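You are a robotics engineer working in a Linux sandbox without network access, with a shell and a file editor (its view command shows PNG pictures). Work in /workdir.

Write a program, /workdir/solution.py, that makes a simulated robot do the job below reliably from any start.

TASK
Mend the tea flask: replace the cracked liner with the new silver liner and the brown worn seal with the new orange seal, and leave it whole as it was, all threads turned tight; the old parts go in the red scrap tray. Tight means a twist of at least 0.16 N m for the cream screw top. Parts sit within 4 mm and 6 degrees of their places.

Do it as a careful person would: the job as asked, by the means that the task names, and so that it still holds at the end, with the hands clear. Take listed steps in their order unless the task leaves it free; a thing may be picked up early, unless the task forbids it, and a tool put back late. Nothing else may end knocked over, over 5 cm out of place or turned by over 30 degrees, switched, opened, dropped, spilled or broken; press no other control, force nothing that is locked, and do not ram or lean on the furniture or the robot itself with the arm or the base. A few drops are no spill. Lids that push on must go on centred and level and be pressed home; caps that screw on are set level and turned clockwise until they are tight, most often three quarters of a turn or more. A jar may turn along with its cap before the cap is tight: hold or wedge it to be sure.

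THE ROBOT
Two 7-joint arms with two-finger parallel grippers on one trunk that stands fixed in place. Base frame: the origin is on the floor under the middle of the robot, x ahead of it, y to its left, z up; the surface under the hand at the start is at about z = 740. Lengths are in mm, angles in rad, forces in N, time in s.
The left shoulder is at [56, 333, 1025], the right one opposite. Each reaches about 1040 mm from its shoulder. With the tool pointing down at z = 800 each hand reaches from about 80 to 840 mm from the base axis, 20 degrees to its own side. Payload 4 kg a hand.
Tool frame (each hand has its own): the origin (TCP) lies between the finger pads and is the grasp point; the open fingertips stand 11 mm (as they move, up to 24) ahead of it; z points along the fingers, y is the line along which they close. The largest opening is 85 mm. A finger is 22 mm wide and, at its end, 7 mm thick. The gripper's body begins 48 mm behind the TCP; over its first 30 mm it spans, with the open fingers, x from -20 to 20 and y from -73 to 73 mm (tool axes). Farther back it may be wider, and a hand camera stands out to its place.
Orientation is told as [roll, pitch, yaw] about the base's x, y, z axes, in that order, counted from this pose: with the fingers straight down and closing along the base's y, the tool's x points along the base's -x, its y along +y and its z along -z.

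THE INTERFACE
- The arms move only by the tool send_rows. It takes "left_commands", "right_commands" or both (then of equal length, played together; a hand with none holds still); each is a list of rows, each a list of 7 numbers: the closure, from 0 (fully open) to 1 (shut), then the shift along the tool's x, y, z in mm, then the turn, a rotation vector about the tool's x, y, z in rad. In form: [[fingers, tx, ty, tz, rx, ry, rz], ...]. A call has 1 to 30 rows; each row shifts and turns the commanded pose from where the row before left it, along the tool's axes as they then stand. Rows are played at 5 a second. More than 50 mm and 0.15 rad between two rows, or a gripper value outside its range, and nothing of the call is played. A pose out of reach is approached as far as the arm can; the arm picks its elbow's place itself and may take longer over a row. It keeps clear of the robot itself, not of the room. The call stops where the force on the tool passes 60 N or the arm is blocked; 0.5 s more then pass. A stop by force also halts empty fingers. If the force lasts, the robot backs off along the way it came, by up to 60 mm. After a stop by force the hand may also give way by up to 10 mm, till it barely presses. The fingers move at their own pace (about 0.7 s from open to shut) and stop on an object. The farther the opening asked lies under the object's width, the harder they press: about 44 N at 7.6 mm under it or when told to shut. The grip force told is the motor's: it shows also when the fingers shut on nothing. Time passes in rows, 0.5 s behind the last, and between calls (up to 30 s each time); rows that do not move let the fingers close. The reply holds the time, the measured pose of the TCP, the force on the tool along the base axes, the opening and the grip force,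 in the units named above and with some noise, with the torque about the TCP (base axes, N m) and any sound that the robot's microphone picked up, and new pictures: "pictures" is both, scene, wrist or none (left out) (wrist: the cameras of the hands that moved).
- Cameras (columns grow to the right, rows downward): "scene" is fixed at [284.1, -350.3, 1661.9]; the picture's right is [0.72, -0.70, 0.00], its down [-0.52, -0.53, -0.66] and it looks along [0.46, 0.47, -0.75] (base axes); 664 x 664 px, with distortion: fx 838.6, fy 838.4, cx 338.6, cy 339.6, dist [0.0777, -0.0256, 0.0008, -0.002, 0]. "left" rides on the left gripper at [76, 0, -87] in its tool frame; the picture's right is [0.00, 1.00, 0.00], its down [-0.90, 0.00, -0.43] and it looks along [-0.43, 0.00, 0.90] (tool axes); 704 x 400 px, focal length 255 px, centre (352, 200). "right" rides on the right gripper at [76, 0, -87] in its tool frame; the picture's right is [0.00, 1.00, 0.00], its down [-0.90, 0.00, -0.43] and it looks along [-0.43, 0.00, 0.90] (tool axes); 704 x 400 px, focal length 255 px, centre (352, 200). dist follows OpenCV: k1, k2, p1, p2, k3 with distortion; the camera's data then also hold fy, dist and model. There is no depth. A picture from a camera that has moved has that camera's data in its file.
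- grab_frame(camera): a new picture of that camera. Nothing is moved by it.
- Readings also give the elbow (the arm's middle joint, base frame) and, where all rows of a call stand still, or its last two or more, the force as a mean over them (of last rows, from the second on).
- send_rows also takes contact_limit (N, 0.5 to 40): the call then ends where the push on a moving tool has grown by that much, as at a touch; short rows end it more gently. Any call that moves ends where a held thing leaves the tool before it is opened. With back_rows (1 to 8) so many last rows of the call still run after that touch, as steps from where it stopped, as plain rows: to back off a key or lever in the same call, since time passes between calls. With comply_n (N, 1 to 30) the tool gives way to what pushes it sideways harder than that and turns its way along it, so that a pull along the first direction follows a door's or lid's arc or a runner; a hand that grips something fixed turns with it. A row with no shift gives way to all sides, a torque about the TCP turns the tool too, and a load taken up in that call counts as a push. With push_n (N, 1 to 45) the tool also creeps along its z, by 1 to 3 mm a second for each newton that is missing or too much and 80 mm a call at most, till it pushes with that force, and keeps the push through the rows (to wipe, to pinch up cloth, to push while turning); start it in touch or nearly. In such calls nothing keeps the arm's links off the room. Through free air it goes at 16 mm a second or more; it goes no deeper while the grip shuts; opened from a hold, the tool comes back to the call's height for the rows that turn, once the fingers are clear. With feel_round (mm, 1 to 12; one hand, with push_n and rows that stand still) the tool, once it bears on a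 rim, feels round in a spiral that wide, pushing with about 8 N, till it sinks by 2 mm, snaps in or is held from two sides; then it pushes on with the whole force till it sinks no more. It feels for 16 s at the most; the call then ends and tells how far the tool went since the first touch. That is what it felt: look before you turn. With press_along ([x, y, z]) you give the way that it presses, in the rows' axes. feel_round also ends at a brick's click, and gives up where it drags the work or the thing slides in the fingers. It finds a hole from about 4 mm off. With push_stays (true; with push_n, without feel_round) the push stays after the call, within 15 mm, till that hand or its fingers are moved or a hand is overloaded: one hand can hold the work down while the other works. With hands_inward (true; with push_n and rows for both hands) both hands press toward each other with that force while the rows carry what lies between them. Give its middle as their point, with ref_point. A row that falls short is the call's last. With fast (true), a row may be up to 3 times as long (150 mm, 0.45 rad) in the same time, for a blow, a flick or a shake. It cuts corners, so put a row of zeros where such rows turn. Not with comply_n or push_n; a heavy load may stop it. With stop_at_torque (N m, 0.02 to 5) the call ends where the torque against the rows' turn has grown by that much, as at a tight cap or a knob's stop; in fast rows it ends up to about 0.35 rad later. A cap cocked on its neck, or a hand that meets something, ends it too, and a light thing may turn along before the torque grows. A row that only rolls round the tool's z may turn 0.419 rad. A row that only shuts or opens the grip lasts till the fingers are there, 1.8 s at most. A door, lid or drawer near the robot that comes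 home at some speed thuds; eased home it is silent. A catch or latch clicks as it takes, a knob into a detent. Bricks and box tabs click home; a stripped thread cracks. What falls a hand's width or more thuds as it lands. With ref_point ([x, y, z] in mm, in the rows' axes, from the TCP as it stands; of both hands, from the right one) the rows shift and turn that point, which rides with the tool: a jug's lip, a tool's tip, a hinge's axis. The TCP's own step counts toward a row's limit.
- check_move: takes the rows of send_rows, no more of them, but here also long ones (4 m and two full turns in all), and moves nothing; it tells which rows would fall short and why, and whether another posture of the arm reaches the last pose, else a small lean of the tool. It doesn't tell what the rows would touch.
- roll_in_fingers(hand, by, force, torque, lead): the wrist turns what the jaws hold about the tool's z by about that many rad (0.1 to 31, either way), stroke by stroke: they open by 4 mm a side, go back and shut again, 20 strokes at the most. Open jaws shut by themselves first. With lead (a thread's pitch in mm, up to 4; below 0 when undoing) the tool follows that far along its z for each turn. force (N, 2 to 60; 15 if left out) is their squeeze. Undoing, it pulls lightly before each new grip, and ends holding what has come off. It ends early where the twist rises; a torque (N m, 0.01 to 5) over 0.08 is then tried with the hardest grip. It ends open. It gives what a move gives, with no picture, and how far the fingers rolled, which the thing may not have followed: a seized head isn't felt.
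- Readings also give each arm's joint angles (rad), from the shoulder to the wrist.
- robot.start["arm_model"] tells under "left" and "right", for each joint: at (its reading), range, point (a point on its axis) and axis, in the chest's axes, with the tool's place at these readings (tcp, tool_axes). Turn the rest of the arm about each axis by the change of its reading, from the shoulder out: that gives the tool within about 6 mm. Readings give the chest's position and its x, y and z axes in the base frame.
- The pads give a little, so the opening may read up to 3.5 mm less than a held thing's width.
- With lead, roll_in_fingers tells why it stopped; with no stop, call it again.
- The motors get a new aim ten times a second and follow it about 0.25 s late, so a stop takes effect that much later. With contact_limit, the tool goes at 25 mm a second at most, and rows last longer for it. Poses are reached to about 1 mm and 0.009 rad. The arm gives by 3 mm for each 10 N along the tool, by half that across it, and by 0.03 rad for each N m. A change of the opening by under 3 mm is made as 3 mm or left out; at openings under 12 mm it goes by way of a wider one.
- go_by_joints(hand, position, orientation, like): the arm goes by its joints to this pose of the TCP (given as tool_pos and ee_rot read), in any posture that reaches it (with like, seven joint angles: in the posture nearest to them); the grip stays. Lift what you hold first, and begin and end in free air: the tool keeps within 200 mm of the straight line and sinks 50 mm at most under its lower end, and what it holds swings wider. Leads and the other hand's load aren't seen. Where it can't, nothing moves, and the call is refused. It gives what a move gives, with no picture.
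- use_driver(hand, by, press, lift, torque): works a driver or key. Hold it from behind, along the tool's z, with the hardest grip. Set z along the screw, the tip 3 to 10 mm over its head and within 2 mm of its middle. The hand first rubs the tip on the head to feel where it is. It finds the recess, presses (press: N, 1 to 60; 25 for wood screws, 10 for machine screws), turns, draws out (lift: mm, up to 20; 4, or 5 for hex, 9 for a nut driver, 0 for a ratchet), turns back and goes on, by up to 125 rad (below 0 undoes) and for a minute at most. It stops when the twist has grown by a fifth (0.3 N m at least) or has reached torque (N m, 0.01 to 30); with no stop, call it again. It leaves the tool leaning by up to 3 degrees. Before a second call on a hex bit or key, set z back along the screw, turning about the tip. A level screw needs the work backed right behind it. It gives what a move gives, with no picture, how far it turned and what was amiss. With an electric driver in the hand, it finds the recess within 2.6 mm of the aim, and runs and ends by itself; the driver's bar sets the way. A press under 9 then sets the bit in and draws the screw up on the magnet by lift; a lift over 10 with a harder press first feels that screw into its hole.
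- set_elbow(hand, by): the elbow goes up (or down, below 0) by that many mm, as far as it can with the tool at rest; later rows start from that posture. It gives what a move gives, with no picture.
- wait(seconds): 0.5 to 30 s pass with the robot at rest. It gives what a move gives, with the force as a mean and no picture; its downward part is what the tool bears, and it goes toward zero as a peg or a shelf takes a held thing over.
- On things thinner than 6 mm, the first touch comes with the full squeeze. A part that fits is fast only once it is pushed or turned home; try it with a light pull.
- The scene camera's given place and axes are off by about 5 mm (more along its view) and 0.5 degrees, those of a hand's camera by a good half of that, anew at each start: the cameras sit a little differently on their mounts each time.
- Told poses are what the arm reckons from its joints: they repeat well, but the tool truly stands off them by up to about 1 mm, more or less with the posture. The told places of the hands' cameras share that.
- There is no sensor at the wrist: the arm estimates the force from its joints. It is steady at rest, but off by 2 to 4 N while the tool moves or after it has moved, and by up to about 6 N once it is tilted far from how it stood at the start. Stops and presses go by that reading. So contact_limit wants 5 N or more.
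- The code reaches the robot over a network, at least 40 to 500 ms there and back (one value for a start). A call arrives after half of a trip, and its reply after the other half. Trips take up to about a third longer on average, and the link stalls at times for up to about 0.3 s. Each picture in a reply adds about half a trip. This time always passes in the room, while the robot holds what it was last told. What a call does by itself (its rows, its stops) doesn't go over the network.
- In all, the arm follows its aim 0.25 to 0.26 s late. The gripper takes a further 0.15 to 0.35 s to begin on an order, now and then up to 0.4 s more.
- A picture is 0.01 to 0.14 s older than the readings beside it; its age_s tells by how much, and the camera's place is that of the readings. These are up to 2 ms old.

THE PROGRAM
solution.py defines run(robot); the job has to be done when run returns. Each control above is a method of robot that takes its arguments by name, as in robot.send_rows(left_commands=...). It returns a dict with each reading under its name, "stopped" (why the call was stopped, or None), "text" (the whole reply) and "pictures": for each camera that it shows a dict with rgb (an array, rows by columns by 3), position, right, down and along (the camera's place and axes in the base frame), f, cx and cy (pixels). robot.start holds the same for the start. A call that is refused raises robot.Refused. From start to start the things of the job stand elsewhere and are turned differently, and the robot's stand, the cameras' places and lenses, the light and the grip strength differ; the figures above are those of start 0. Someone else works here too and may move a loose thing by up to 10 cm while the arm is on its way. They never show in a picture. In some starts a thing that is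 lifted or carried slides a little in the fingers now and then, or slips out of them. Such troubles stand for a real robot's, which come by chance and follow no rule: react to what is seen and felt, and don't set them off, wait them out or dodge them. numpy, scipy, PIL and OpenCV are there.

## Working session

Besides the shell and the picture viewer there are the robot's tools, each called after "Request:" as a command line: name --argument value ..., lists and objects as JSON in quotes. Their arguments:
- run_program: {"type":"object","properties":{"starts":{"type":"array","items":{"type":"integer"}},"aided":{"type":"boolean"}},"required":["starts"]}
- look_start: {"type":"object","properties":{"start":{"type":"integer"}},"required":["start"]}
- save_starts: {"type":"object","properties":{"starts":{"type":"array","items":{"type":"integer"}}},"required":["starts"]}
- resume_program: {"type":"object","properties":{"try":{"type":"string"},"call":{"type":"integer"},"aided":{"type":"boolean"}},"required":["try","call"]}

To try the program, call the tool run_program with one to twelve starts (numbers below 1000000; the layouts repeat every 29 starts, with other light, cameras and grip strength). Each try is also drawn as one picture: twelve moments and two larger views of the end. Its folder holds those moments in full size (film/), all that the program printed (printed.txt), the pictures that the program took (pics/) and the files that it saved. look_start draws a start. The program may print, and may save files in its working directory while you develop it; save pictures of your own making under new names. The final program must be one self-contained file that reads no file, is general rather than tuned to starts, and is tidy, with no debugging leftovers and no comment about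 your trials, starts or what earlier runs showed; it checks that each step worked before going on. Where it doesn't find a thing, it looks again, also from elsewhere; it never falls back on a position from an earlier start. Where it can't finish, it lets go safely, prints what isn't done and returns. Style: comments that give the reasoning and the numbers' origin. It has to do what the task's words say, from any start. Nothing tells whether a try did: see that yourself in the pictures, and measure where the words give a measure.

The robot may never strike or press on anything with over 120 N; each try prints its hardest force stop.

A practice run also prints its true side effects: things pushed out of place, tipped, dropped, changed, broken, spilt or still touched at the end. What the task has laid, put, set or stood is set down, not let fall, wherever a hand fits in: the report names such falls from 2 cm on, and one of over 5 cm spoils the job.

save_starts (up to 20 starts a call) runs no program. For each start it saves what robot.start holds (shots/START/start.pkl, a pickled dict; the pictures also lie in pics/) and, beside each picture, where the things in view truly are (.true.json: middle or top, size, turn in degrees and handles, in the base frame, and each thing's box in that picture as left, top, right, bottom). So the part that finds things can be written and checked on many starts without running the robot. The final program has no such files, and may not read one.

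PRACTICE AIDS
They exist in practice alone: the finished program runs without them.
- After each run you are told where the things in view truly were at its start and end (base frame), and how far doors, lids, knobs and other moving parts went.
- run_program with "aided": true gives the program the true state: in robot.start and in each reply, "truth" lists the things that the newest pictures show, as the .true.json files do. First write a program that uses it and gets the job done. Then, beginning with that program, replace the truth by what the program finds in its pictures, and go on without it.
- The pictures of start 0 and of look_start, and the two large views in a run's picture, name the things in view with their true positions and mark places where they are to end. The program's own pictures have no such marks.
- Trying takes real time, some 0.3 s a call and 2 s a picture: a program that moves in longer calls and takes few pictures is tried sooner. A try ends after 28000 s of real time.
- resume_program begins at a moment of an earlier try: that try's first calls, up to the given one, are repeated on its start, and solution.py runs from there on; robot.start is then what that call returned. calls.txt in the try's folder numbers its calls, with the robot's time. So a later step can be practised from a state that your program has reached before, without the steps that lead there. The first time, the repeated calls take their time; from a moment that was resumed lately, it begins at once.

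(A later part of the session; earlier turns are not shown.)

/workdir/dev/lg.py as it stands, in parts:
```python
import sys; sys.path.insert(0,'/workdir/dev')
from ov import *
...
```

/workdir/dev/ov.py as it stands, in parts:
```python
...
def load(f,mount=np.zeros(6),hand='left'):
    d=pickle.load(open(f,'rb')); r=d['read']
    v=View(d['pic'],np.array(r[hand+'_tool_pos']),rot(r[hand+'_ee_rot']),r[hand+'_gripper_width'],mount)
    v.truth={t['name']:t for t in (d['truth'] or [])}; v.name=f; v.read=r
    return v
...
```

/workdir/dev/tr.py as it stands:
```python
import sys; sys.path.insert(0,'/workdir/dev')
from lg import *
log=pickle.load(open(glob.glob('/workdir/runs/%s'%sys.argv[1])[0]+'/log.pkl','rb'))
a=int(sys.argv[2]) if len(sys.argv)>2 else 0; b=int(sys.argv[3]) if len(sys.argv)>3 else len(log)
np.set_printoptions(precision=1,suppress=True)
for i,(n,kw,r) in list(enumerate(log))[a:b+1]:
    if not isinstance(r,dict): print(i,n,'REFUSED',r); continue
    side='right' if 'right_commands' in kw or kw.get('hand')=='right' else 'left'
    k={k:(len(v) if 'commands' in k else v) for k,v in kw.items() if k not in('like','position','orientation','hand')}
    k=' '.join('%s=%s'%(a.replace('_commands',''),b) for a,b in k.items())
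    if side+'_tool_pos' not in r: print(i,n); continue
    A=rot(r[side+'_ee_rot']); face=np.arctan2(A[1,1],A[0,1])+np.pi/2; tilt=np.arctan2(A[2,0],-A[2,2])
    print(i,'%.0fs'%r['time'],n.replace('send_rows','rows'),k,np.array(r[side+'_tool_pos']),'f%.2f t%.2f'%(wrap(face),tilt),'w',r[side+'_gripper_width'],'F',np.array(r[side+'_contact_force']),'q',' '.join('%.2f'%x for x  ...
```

Request:
run_program --starts '[0,1,2,3]' --aided true

```text
start 0: the program ran to its end; ended at 238 s after 83 calls; force stops 0; side effects: fl jacket is still touched; picture: runs/028_start0/film.png
truly, at the start (base frame, mm): teal tea flask middle [668.0, 236.0, 811.0], turned -89.0 degrees; new silver liner middle [636.0, 442.0, 829.0], turned 170.0 degrees; new orange seal middle [703.0, 546.0, 756.0], turned -133.0 degrees; teal flask cup middle [668.0, 260.0, 947.0], turned -89.0 degrees; cream screw top middle [668.0, 260.0, 903.0], turned -89.0 degrees; scrap top [699.0, -73.0, 753.0], turned -92.0 degrees
truly, at the end (base frame, mm): teal tea flask middle [512.0, 51.0, 805.0], turned -125.0 degrees; new silver liner middle [638.0, 440.0, 829.0], turned 171.0 degrees; black collar middle [524.0, 62.0, 883.0], turned -107.0 degrees; new orange seal middle [704.0, 545.0, 756.0], turned -133.0 degrees; teal flask cup middle [515.0, 333.0, 763.0], turned -82.0 degrees; cream screw top middle [464.0, 483.0, 782.0], turned 141.0 degrees; black stopper middle [464.0, 483.0, 822.0], turned 141.0 degrees; cracked liner middle [524.0, 69.0, 831.0], turned -102.0 degrees; brown worn seal middle [525.0, 60.0, 907.0], turned -97.0 degrees; scrap top [705.0, -74.0, 753.0], turned -92.0 degrees; red scrap tray middle [705.0, -74.0, 764.0], turned -92.0 degrees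; grey painted board middle [716.0, 230.0, 744.0], turned -92.0 degrees
1.]
   flask 0.75 at [478.9  87.3 740.3] [0. 0. 1.]
   worn seal 0.78 at [479.3  87.3 897. ] [ 0. -0.  1.]
   width 50.8
   [66 200s] stopped in row 7 (left hand): the held thing left the tool; the commanded pose is now the measured one
the worn seal has slipped out of the fingers
   worn seal 0.23 at [624.  -33.3 753. ] [0. 0. 1.]
   worn seal 0.32 at [501.1 -63.6 740. ] [-0. -0.  1.]
   worn seal 0.16 at [533.8  97.6 740. ] [0. 0. 1.]
Traceback (most recent call last):
  File "solution.py", line 1216, in move
    self.put(goal if upright else self.parking(part), proud if upright else 0.0)
    ~~~~~~~~^^^^^^^^^^^^^^^^^^^^^^^^^^^^^^^^^^^^^^^^^^^^^^^^^^^^^^^^^^^^^^^^^^^^
  File "solution.py", line 1190, in put
    place, pose = self.carry(goal)
                  ~~~~~~~~~~^^^^^^
  File "solution.py", line 1170, in carry
    self.travel(poses[best])
    ~~~~~~~~~~~^^^^^^^^^^^^^
  File "solution.py", line 991, in travel
    hand.go(*route(hand, goal, probes, discs, self.bench.inland, 0.0 if self.held else CRUISE))
    ~~~~~~~^^^^^^^^^^^^^^^^^^^^^^^^^^^^^^^^^^^^^^^^^^^^^^^^^^^^^^^^^^^^^^^^^^^^^^^^^^^^^^^^^^^^
  File "solution.py", line 529, in go
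    stopped = self.send(self.rows(path, step))
  File "solution.py", line 510, in send
    stopped = self.call("send_rows", **{self.side + "_commands": batch}, **options)
  File "solution.py", line 504, in call
    raise Slipped(stopped)
<run_path>.Slipped: stopped in row 7 (left hand): the held thing left the tool; the commanded pose is now the measured one

During handling of the above exception, another exception occurred:

Traceback (most recent call last):
  File "solution.py", line 1505, in run
    try: _run(REC)
         ~~~~^^^^^
  File "solution.py", line 1474, in run
    Job(robot).run()
    ~~~~~~~~~~~~~~^^
  File "solution.py", line 1457, in run
    self.scrap(self.old_seal)
    ~~~~~~~~~~^^^^^^^^^^^^^^^
  File "solution.py", line 1372, in scrap
    self.bring(part, self.in_tray(part), lambda: self.bench.tray.inset(part.middle) > 0)
    ~~~~~~~~~~^^^^^^^^^^^^^^^^^^^^^^^^^^^^^^^^^^^^^^^^^^^^^^^^^^^^^^^^^^^^^^^^^^^^^^^^^^
  File "solution.py", line 1360, in bring
    if self.move(part, goal, **options):
       ~~~~~~~~~^^^^^^^^^^^^^^^^^^^^^^^
  File "solution.py", line 1221, in move
    self.search(part, self.hand.p)
    ~~~~~~~~~~~^^^^^^^^^^^^^^^^^^^
  File "solution.py", line 1065, in search
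    raise Trouble(f"the {part.name} is nowhere to be seen")
<run_path>.Trouble: the worn seal is nowhere to be seen

start 1: the program ran to its end; ended at 241 s after 83 calls; force stops 0; side effects: fl jacket is still touched; picture: runs/028_start1/film.png
truly, at the start (base frame, mm): teal tea flask middle [670.0, 5.0, 811.0], turned -95.0 degrees; new silver liner middle [642.0, 198.0, 829.0], turned 149.0 degrees; new orange seal middle [613.0, 302.0, 756.0], turned 157.0 degrees; teal flask cup middle [672.0, 29.0, 947.0], turned -95.0 degrees; cream screw top middle [672.0, 29.0, 903.0], turned -95.0 degrees; scrap top [687.0, -203.0, 753.0], turned -90.0 degrees
truly, at the end (base frame, mm): teal tea flask middle [482.0, 62.0, 803.0], turned -100.0 degrees; new silver liner middle [642.0, 198.0, 829.0], turned 149.0 degrees; black collar middle [483.0, 85.0, 880.0], turned -101.0 degrees; new orange seal middle [613.0, 302.0, 756.0], turned 157.0 degrees; teal flask cup middle [484.0, 253.0, 763.0], turned -79.0 degrees; cream screw top middle [459.0, 404.0, 782.0], turned 133.0 degrees; black stopper middle [459.0, 404.0, 822.0], turned 133.0 degrees; cracked liner middle [484.0, 85.0, 827.0], turned -101.0 degrees; brown worn seal middle [483.0, 84.0, 904.0], turned -102.0 degrees; scrap top [687.0, -203.0, 753.0], turned -90.0 degrees; grey painted board middle [685.0, 102.0, 744.0], turned -90.0 degrees; red scrap tray middle [687.0, -203.0, 764.0], turned -90.0 degrees
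ask 0.74 at [469.6  87.5 739.3] [ 0. -0.  1.]
   worn seal 0.54 at [470.   87.2 898.5] [ 0. -0.  1.]
   width 50.9
   [66 202s] stopped in row 5 (left hand): the held thing left the tool; the commanded pose is now the measured one
the worn seal has slipped out of the fingers
   worn seal 0.07 at [452.3 153.9 740. ] [-0. -0.  1.]
   worn seal 0.06 at [488.4 -77.  740. ] [0. 0. 1.]
   worn seal 0.05 at [ 598.  -239.8  753.9] [-0.  0.  1.]
Traceback (most recent call last):
  File "solution.py", line 1216, in move
    self.put(goal if upright else self.parking(part), proud if upright else 0.0)
    ~~~~~~~~^^^^^^^^^^^^^^^^^^^^^^^^^^^^^^^^^^^^^^^^^^^^^^^^^^^^^^^^^^^^^^^^^^^^
  File "solution.py", line 1190, in put
    place, pose = self.carry(goal)
                  ~~~~~~~~~~^^^^^^
  File "solution.py", line 1170, in carry
    self.travel(poses[best])
    ~~~~~~~~~~~^^^^^^^^^^^^^
  File "solution.py", line 991, in travel
    hand.go(*route(hand, goal, probes, discs, self.bench.inland, 0.0 if self.held else CRUISE))
    ~~~~~~~^^^^^^^^^^^^^^^^^^^^^^^^^^^^^^^^^^^^^^^^^^^^^^^^^^^^^^^^^^^^^^^^^^^^^^^^^^^^^^^^^^^^
  File "solution.py", line 529, in go
    stopped = self.send(self.rows(path, step))
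  File "solution.py", line 510, in send
    stopped = self.call("send_rows", **{self.side + "_commands": batch}, **options)
  File "solution.py", line 504, in call
    raise Slipped(stopped)
<run_path>.Slipped: stopped in row 5 (left hand): the held thing left the tool; the commanded pose is now the measured one

During handling of the above exception, another exception occurred:

Traceback (most recent call last):
  File "solution.py", line 1505, in run
    try: _run(REC)
         ~~~~^^^^^
  File "solution.py", line 1474, in run
    Job(robot).run()
    ~~~~~~~~~~~~~~^^
  File "solution.py", line 1457, in run
    self.scrap(self.old_seal)
    ~~~~~~~~~~^^^^^^^^^^^^^^^
  File "solution.py", line 1372, in scrap
    self.bring(part, self.in_tray(part), lambda: self.bench.tray.inset(part.middle) > 0)
    ~~~~~~~~~~^^^^^^^^^^^^^^^^^^^^^^^^^^^^^^^^^^^^^^^^^^^^^^^^^^^^^^^^^^^^^^^^^^^^^^^^^^
  File "solution.py", line 1360, in bring
    if self.move(part, goal, **options):
       ~~~~~~~~~^^^^^^^^^^^^^^^^^^^^^^^
  File "solution.py", line 1221, in move
    self.search(part, self.hand.p)
    ~~~~~~~~~~~^^^^^^^^^^^^^^^^^^^
  File "solution.py", line 1065, in search
    raise Trouble(f"the {part.name} is nowhere to be seen")
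<run_path>.Trouble: the worn seal is nowhere to be seen

start 2: the program ran to its end; ended at 237 s after 84 calls; force stops 0; side effects: fl jacket is still touched; picture: runs/028_start2/film.png
truly, at the start (base frame, mm): teal tea flask middle [685.0, 347.0, 811.0], turned -100.0 degrees; new silver liner middle [555.0, 404.0, 829.0], turned 47.0 degrees; new orange seal middle [505.0, 618.0, 756.0], turned -29.0 degrees; teal flask cup middle [689.0, 371.0, 947.0], turned -100.0 degrees; cream screw top middle [689.0, 371.0, 903.0], turned -100.0 degrees; scrap top [634.0, -14.0, 753.0], turned -90.0 degrees; red scrap tray middle [634.0, -14.0, 764.0], turned -90.0 degrees
truly, at the end (base frame, mm): teal tea flask middle [441.0, 23.0, 803.0], turned -114.0 degrees; new silver liner middle [557.0, 404.0, 829.0], turned 48.0 degrees; black collar middle [453.0, 45.0, 879.0], turned -64.0 degrees; new orange seal middle [506.0, 617.0, 756.0], turned -28.0 degrees; teal flask cup middle [558.0, 239.0, 772.0], turned -114.0 degrees; cream screw top middle [404.0, 289.0, 782.0], turned 122.0 degrees; black stopper middle [404.0, 289.0, 822.0], turned 122.0 degrees; cracked liner middle [452.0, 45.0, 826.0], turned -91.0 degrees; brown worn seal middle [451.0, 45.0, 903.0], turned -51.0 degrees; scrap top [640.0, -14.0, 753.0], turned -89.0 degrees; red scrap tray middle [640.0, -14.0, 764.0], turned -89.0 degrees; grey painted board middle [635.0, 291.0, 744.0], turned -89.0 degrees
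.3  47.1 896.8] [0. 0. 1.]
   width 50.7
   [66 198s] stopped in row 7 (left hand): the held thing left the tool; the commanded pose is now the measured one
the worn seal has slipped out of the fingers
   worn seal 0.05 at [516.2  15.  749.2] [ 0. -0.  1.]
   worn seal 0.12 at [566.2 -28.  753. ] [0. 0. 1.]
   [80 228s] left hand out of reach, approached as far as the arm can: row 1
   worn seal 0.08 at [443.9 -14.2 740. ] [-0.  0.  1.]
Traceback (most recent call last):
  File "solution.py", line 1216, in move
    self.put(goal if upright else self.parking(part), proud if upright else 0.0)
    ~~~~~~~~^^^^^^^^^^^^^^^^^^^^^^^^^^^^^^^^^^^^^^^^^^^^^^^^^^^^^^^^^^^^^^^^^^^^
  File "solution.py", line 1190, in put
    place, pose = self.carry(goal)
                  ~~~~~~~~~~^^^^^^
  File "solution.py", line 1170, in carry
    self.travel(poses[best])
    ~~~~~~~~~~~^^^^^^^^^^^^^
  File "solution.py", line 991, in travel
    hand.go(*route(hand, goal, probes, discs, self.bench.inland, 0.0 if self.held else CRUISE))
    ~~~~~~~^^^^^^^^^^^^^^^^^^^^^^^^^^^^^^^^^^^^^^^^^^^^^^^^^^^^^^^^^^^^^^^^^^^^^^^^^^^^^^^^^^^^
  File "solution.py", line 529, in go
    stopped = self.send(self.rows(path, step))
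  File "solution.py", line 510, in send
    stopped = self.call("send_rows", **{self.side + "_commands": batch}, **options)
  File "solution.py", line 504, in call
    raise Slipped(stopped)
<run_path>.Slipped: stopped in row 7 (left hand): the held thing left the tool; the commanded pose is now the measured one

During handling of the above exception, another exception occurred:

Traceback (most recent call last):
  File "solution.py", line 1505, in run
    try: _run(REC)
         ~~~~^^^^^
  File "solution.py", line 1474, in run
    Job(robot).run()
    ~~~~~~~~~~~~~~^^
  File "solution.py", line 1457, in run
    self.scrap(self.old_seal)
    ~~~~~~~~~~^^^^^^^^^^^^^^^
  File "solution.py", line 1372, in scrap
    self.bring(part, self.in_tray(part), lambda: self.bench.tray.inset(part.middle) > 0)
    ~~~~~~~~~~^^^^^^^^^^^^^^^^^^^^^^^^^^^^^^^^^^^^^^^^^^^^^^^^^^^^^^^^^^^^^^^^^^^^^^^^^^
  File "solution.py", line 1360, in bring
    if self.move(part, goal, **options):
       ~~~~~~~~~^^^^^^^^^^^^^^^^^^^^^^^
  File "solution.py", line 1221, in move
    self.search(part, self.hand.p)
    ~~~~~~~~~~~^^^^^^^^^^^^^^^^^^^
  File "solution.py", line 1065, in search
    raise Trouble(f"the {part.name} is nowhere to be seen")
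<run_path>.Trouble: the worn seal is nowhere to be seen

start 3: the program ran to its end; ended at 69 s after 16 calls; force stops 0; side effects: fl liner is still touched; picture: runs/028_start3/film.png
truly, at the start (base frame, mm): teal tea flask middle [611.0, 104.0, 811.0], turned -40.0 degrees; new silver liner middle [375.0, 359.0, 777.0], turned 90.0 degrees; new orange seal middle [682.0, 299.0, 756.0], turned 4.0 degrees; teal flask cup middle [592.0, 120.0, 947.0], turned -40.0 degrees; cream screw top middle [592.0, 120.0, 903.0], turned -40.0 degrees; scrap top [616.0, -232.0, 753.0], turned -90.0 degrees
truly, at the end (base frame, mm): teal tea flask middle [611.0, 104.0, 811.0], turned -40.0 degrees; new silver liner middle [375.0, 358.0, 797.0], turned 91.0 degrees; new orange seal middle [682.0, 299.0, 756.0], turned 4.0 degrees; teal flask cup middle [592.0, 120.0, 947.0], turned -40.0 degrees; cream screw top middle [592.0, 120.0, 903.0], turned -40.0 degrees; scrap top [616.0, -232.0, 753.0], turned -90.0 degrees; grey painted board middle [618.0, 73.0, 744.0], turned -90.0 degrees; red scrap tray middle [616.0, -232.0, 764.0], turned -90.0 degrees
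   flask 0.75 at [590.7 121.3 749.7] [ 0. -0.  1.]
   new seal 0.92 at [680.1 300.9 749.4] [-0. -0.  1.]
   new liner 0.46 at [453.7 359.5 777.4] [-1. -0.  0.]
   workplace [385.   16.7 740. ] -1.57
   new liner 0.53 at [454.6 358.8 777.5] [-1. -0. -0.]
   width 74.3
Traceback (most recent call last):
  File "solution.py", line 1505, in run
    try: _run(REC)
         ~~~~^^^^^
  File "solution.py", line 1474, in run
    Job(robot).run()
    ~~~~~~~~~~~~~~^^
  File "solution.py", line 1449, in run
    self.move(self.new_liner, None)
    ~~~~~~~~~^^^^^^^^^^^^^^^^^^^^^^
  File "solution.py", line 1216, in move
    self.put(goal if upright else self.parking(part), proud if upright else 0.0)
                                  ~~~~~~~~~~~~^^^^^^
  File "solution.py", line 1322, in parking
    near = part.middle if near is None else near
           ^^^^^^^^^^^
  File "solution.py", line 702, in middle
    return self.foot + self.axis * self.shape.height / 2
           ~~~~~~~~~~^~~~~~~~~~~~~~~~~~~~~~~~~~~~~~~~~~~
TypeError: unsupported operand type(s) for +: 'NoneType' and 'float'
```

```bash
cd /workdir; python3 dev/tr.py 028_start0 46 70 | cut -c1-200; python3 dev/tr.py 028_start1 58 70 | cut -c1-200; python3 dev/lg.py 028_start0 59 61 68; sed -n 20,45p runs/028_start0/printed.txt
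```

```text
46 164s roll_in_fingers by=-15.0 force=30 lead=-4 [478.8  87.1 930.6] f3.12 t-0.00 w 80.9 F [-0.3 -2.5  0.5] q 1.21 0.79 1.24 1.57 -0.74 1.33 -3.00 
47 166s rows left=1 [478.8  87.3 930.9] f3.12 t-0.00 w 66.0 F [-0.3 -2.5  0.8] q 1.21 0.79 1.24 1.57 -0.74 1.33 -3.00 
48 167s rows left=4 [478.8  86.7 950.4] f3.13 t0.00 w 66.0 F [ 1.2 -2.  -1. ] q 1.22 0.78 1.28 1.54 -0.75 1.39 -3.00 
49 168s set_elbow by=300 [478.4  87.1 950.7] f3.13 t-0.00 w 66.0 F [ 1.4 -3.  -0.1] q 1.19 0.72 1.19 1.55 -0.68 1.34 -3.06 
50 175s rows left=30 [465.  483.6 837.8] f0.37 t0.00 w 66.0 F [-0.8 -0.5 -0.5] q -0.09 0.58 0.41 1.86 -0.33 0.76 0.31 
51 176s rows left=2 [464.8 483.3 837.7] f0.37 t0.00 w 66.0 F [-0.7 -0.4 -0.5] q -0.09 0.58 0.41 1.87 -0.33 0.76 0.30 
52 grab_frame
53 178s rows left=2 [464.  483.9 837.4] f0.36 t0.00 w 66.0 F [ 0.4 -1.5 -1.4] q -0.09 0.58 0.41 1.87 -0.32 0.76 0.31 
54 180s rows left=10 contact_limit=6.0 [464.3 483.3 811.5] f0.36 t0.01 w 66.0 F [-0.4 -1.2  1.6] q -0.11 0.62 0.38 1.90 -0.35 0.68 0.34 stopped in row 7 (left hand): the force 
55 181s rows left=9 contact_limit=6.0 [464.4 483.3 811.4] f0.36 t0.01 w 66.0 F [-0.2 -1.8  0.8] q -0.11 0.62 0.38 1.89 -0.35 0.68 0.34 stopped in row 3 (left hand): the force 
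56 182s rows left=1 [464.4 483.3 811.3] f0.36 t0.00 w 85.2 F [-1.2 -0.8  1.3] q -0.10 0.63 0.38 1.89 -0.35 0.69 0.33 
57 184s rows left=5 [464. 483. 883.] f0.36 t0.00 w 85.2 F [ 1.  -1.3  0.4] q -0.05 0.50 0.44 1.82 -0.26 0.88 0.26 
58 grab_frame
59 186s rows left=1 [464.1 483.1 883.2] f0.36 t0.01 w 66.4 F [-0.1 -1.5  0.5] q -0.06 0.49 0.43 1.82 -0.27 0.87 0.27 
60 190s rows left=18 [481.8  86.7 961.5] f-0.52 t0.10 w 66.4 F [ 1.1  0.1 -0.3] q 0.61 0.43 0.13 1.60 -0.06 1.02 0.05 
61 grab_frame
62 192s rows left=2 [479.4  87.3 943.2] f-0.53 t0.10 w 66.4 F [-0.2 -1.4  1.1] q 0.60 0.44 0.12 1.65 -0.07 0.96 0.06 
63 193s rows left=6 contact_limit=6.0 [479.5  87.4 921.5] f-0.53 t0.10 w 66.4 F [-0.3 -1.5  1.3] q 0.60 0.47 0.11 1.68 -0.07 0.90 0.07 
64 195s rows left=1 [479.7  87.3 921.8] f-0.53 t0.10 w 50.8 F [-0.5 -1.4  4. ] q 0.60 0.47 0.11 1.68 -0.07 0.90 0.07 
65 197s rows left=4 [479.4  87.2 940.9] f-0.53 t0.10 w 48.0 F [ 0.8 -1.1 -2.3] q 0.60 0.44 0.12 1.65 -0.06 0.95 0.06 
66 200s rows left=15 [582.   33.4 859.8] f-0.56 t0.10 w 43.9 F [-1.7 -0.7  0.5] q 0.55 0.78 0.08 1.31 -0.09 0.95 0.11 stopped in row 7 (left hand): the held t
67 201s rows left=1 [582.   33.4 859.9] f-0.56 t0.10 w 85.2 F [-1.7 -0.7  0.5] q 0.55 0.78 0.08 1.31 -0.09 0.95 0.11 
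68 204s rows left=7 [ 581.7   33.5 1010.3] f-0.52 t0.20 w 85.2 F [ 1.  -0.8  0.2] q 0.57 0.58 0.10 1.20 -0.06 1.17 0.04 
69 grab_frame
70 209s rows left=23 [ 541.3  559.8 1110.7] f-0.00 t0.45 w 85.2 F [ 0.7 -1.  -0.2] q -0.38 0.25 0.28 1.46 -0.37 1.09 0.75 
58 grab_frame
59 190s rows left=1 [459.4 404.1 882.7] f0.18 t-0.01 w 66.5 F [-0.4 -1.2 -0.4] q 0.13 0.46 0.44 1.89 -0.25 0.86 0.26 
60 194s rows left=16 [468.8  87.6 962.3] f-0.54 t0.39 w 66.5 F [-0.1 -0.1 -0.6] q 0.63 0.24 0.12 1.96 -0.07 0.55 0.07 
61 grab_frame
62 195s rows left=2 [470.6  87.  942. ] f-0.53 t0.40 w 66.5 F [ 0.5 -0.1  0. ] q 0.66 0.28 0.16 2.00 -0.11 0.47 0.11 
63 197s rows left=5 contact_limit=6.0 [470.9  86.7 924.1] f-0.53 t0.40 w 66.5 F [ 0.8 -0.7  0.3] q 0.64 0.31 0.14 2.02 -0.13 0.41 0.13 
64 199s rows left=1 [470.9  86.7 924.5] f-0.53 t0.40 w 50.9 F [ 0.4 -1.4  0.2] q 0.65 0.31 0.14 2.02 -0.13 0.41 0.12 
65 200s rows left=4 [470.9  86.5 944.1] f-0.53 t0.40 w 48.6 F [ 0.1 -1.  -3. ] q 0.66 0.27 0.16 1.99 -0.11 0.48 0.11 
66 202s rows left=19 [563.2  43.6 921.1] f-0.57 t0.41 w 44.8 F [-0.6 -0.4 -2.7] q 0.57 0.50 0.10 1.71 -0.16 0.53 0.20 stopped in row 5 (left hand): the held t
67 204s rows left=1 [563.3  44.  921.2] f-0.57 t0.41 w 84.7 F [ 0.2  0.6 -0.4] q 0.56 0.50 0.10 1.71 -0.16 0.53 0.20 
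68 206s rows left=7 [ 563.8   42.7 1009.8] f-0.52 t0.20 w 84.7 F [-0.6 -0.7 -0.4] q 0.61 0.53 0.15 1.28 -0.09 1.14 0.07 
69 grab_frame
70 211s rows left=22 [ 538.5  560.5 1110.2] f0.00 t0.45 w 84.7 F [ 0.2 -0.7 -1. ] q -0.32 0.25 0.36 1.48 -0.40 1.10 0.78 
[0, 5, 7, 9, 11, 17, 23, 25, 31, 37, 43, 52, 58, 61, 69, 71, 73, 75, 77, 79, 81, 83]
   None | [-1.1  0.6  8.4] 80.9
   width 66.0
   [49 168s] left hand out of reach, approached as far as the arm can: row 1
   in hand 0.52 [0.1 0.  0.2] [-0.3  0.4]
   aim error [-0.4  0.6 -0.3]
   landed True [0.  0.  1.7]
   screw top 0.55 at [464.2 482.9 740.5] [-0. -0.  1.]
   flask 0.75 at [478.9  87.3 740.3] [0. 0. 1.]
   worn seal 0.78 at [479.3  87.3 897. ] [ 0. -0.  1.]
   width 50.8
   [66 200s] stopped in row 7 (left hand): the held thing left the tool; the commanded pose is now the measured one
the worn seal has slipped out of the fingers
   worn seal 0.23 at [624.  -33.3 753. ] [0. 0. 1.]
   worn seal 0.32 at [501.1 -63.6 740. ] [-0. -0.  1.]
   worn seal 0.16 at [533.8  97.6 740. ] [0. 0. 1.]
Traceback (most recent call last):
  File "solution.py", line 1216, in move
    self.put(goal if upright else self.parking(part), proud if upright else 0.0)
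    ~~~~~~~~^^^^^^^^^^^^^^^^^^^^^^^^^^^^^^^^^^^^^^^^^^^^^^^^^^^^^^^^^^^^^^^^^^^^
  File "solution.py", line 1190, in put
    place, pose = self.carry(goal)
                  ~~~~~~~~~~^^^^^^
  File "solution.py", line 1170, in carry
    self.travel(poses[best])
    ~~~~~~~~~~~^^^^^^^^^^^^^
  File "solution.py", line 991, in travel
```

View /workdir/runs/028_start0/film.png

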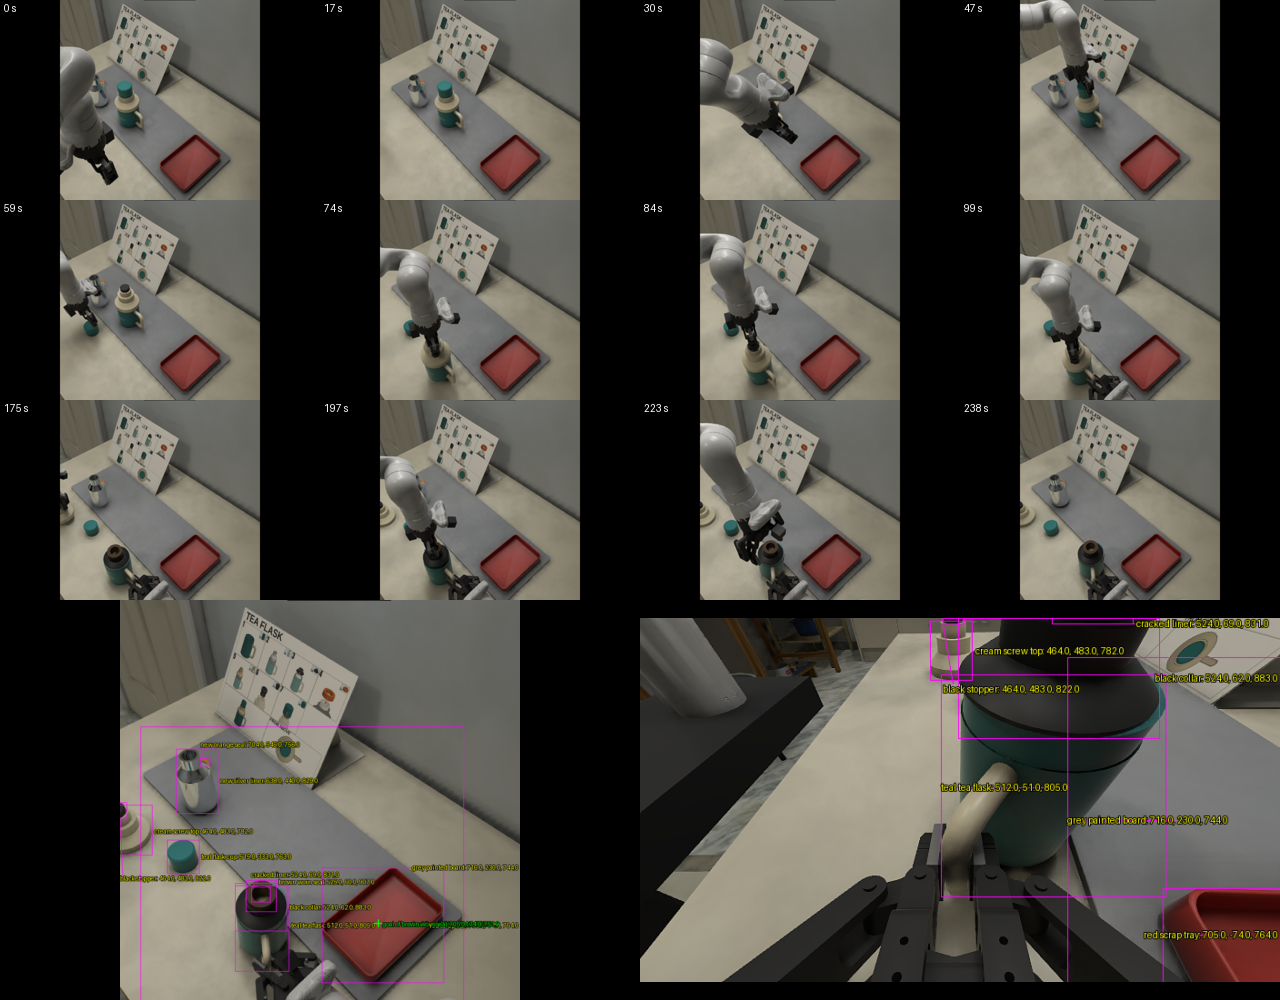

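```bash
cd /workdir; for s in 1 2; do grep -v "^  File\|^    [~a-z^]" runs/028_start$s/printed.txt | head -32 | cut -c1-150; done; python3 - <<'E'
import sys; sys.path.insert(0,'/workdir/dev')
from lg import *
for s in '012':
    log=pickle.load(open('/workdir/runs/028_start%s/log.pkl'%s,'rb'))
    for n,kw,r in log:
        if n=='roll_in_fingers': print(s,r['text'][-160:].replace('\n',' | '), [k for k in r if 'left' not in k and 'right' not in k])
E
python3 dev/lg.py 028_start0 43 52 58 61
```

```text
   flask 0.63 at [673.3  29.4 749.6] [-0.  0.  1.]
   new seal 0.82 at [613.3 302.3 748.9] [0. 0. 1.]
   new liner 0.35 at [643.  198.4 749.5] [-0.  0.  1.]
   workplace [470.   88.3 740. ] -1.57
   flask 0.58 at [672.9  29.7 748.7] [-0.  0.  1.]
   cup 0.70 at [671.6  29.7 922.3] [0. 0. 1.]
   width 58.1
   in hand 0.74 [ 0.4  0.2 -0.5] [ 0.2 -0.1]
   aim error [ 0.2  0.4 -0.3]
   landed True [-0.6 -0.6 -0.9]
   cup 0.73 at [483.9 253.8 739.4] [-0.  0.  1.]
   flask 0.52 at [672.8  29.7 748.9] [-0. -0.  1.]
   width 66.1
   in hand 0.33 [-0.3 -0.1  0.2] [-0.3 -0.1]
   aim error [-0.3 -0.4  0.9]
   landed True [-0.2 -0.2  0.1]
   flask 0.44 at [470.4  87.1 740. ] [-0.  0.  1.]
   flask 0.43 at [470.   87.5 739.9] [ 0. -0.  1.]
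   screw top 0.45 at [470.2  87.3 851.6] [ 0. -0.  1.]
   None | [-0.7  0.6 11.2] 80.9
   width 66.1
   [49 172s] left hand out of reach, approached as far as the arm can: row 1
   in hand 0.36 [-0.   0.6  3.2] [0.4 0.2]
   aim error [-0.1  0.2 -0.3]
   landed True [ 0.1  0.3 -0.1]
   screw top 0.41 at [459.6 404.2 739.9] [-0. -0.  1.]
   flask 0.74 at [469.6  87.5 739.3] [ 0. -0.  1.]
   worn seal 0.54 at [470.   87.2 898.5] [ 0. -0.  1.]
   width 50.9
   [66 202s] stopped in row 5 (left hand): the held thing left the tool; the commanded pose is now the measured one
the worn seal has slipped out of the fingers
   worn seal 0.07 at [452.3 153.9 740. ] [-0. -0.  1.]
   flask 0.68 at [687.5 370.5 750.1] [0. 0. 1.]
   new seal 0.87 at [503.6 617.4 749. ] [-0. -0.  1.]
   new liner 0.45 at [553.9 403.8 749.6] [ 0. -0.  1.]
   workplace [415.   46.5 740. ] -1.57
   flask 0.70 at [688.8 370.4 749.2] [-0.  0.  1.]
   cup 0.76 at [688.3 370.4 924.3] [-0.  0.  1.]
   width 57.3
   in hand 0.72 [ 0.3  0.1 -0.5] [ 0.1 -0.1]
   aim error [ 0.3 -0.6  0.1]
   landed True [0.4 1.  1.1]
   cup 0.74 at [553.5 239.1 749.1] [-0.  0.  1.]
   flask 0.66 at [688.7 370.4 749.3] [-0.  0.  1.]
   width 66.0
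   in hand 0.58 [ 0.1  0.2 -1. ] [-0.3 -0.2]
   aim error [-0.1 -0.2  0.2]
   landed True [-0.3  0.2  1.2]
   flask 0.64 at [414.8  46.7 740.2] [0. 0. 1.]
   flask 0.58 at [415.1  47.1 740.4] [0. 0. 1.]
   screw top 0.58 at [415.3  47.2 853. ] [0. 0. 1.]
   None | [-0.9  0.7  8.3] 80.4
   width 65.7
   [49 168s] left hand out of reach, approached as far as the arm can: row 1
   in hand 0.48 [ 0.1 -0.1  1.5] [ 0.3 -0.4]
   aim error [-0.5  0.3  0.2]
   landed True [0.2 0.  0.1]
   screw top 0.60 at [403.8 288.3 740.2] [-0.  0.  1.]
   flask 0.75 at [413.8  47.  740.6] [0. 0. 1.]
   worn seal 0.74 at [414.3  47.1 896.8] [0. 0. 1.]
   width 50.7
   [66 198s] stopped in row 7 (left hand): the held thing left the tool; the commanded pose is now the measured one
the worn seal has slipped out of the fingers
   worn seal 0.05 at [516.2  15.  749.2] [ 0. -0.  1.]
0 w: [433.1, -352.0, 1218.2] | chest position: [-0.0, 0.1, 1024.8] | chest axes: [[1.0, 0.0, 0.0], [0.0, 1.0, 0.0], [0.0, 0.0, 1.0]] | fingers rolled: -13.09 | strokes: 5 ['stopped', 'text', 'time', 'chest position', 'chest axes', 'fingers rolled', 'strokes', 'truth', 'pictures']
1 w: [432.9, -349.8, 1218.1] | chest position: [0.1, -0.1, 1024.8] | chest axes: [[1.0, 0.0, 0.0], [0.0, 1.0, 0.0], [0.0, 0.0, 1.0]] | fingers rolled: -13.09 | strokes: 5 ['stopped', 'text', 'time', 'chest position', 'chest axes', 'fingers rolled', 'strokes', 'truth', 'pictures']
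2 : [427.9, -386.0, 1221.9] | chest position: [-0.1, -0.0, 1024.8] | chest axes: [[1.0, 0.0, 0.0], [0.0, 1.0, 0.0], [0.0, 0.0, 1.0]] | fingers rolled: -13.09 | strokes: 5 ['stopped', 'text', 'time', 'chest position', 'chest axes', 'fingers rolled', 'strokes', 'truth', 'pictures']
[0, 5, 7, 9, 11, 17, 23, 25, 31, 37, 43, 52, 58, 61, 69, 71, 73, 75, 77, 79, 81, 83]
```

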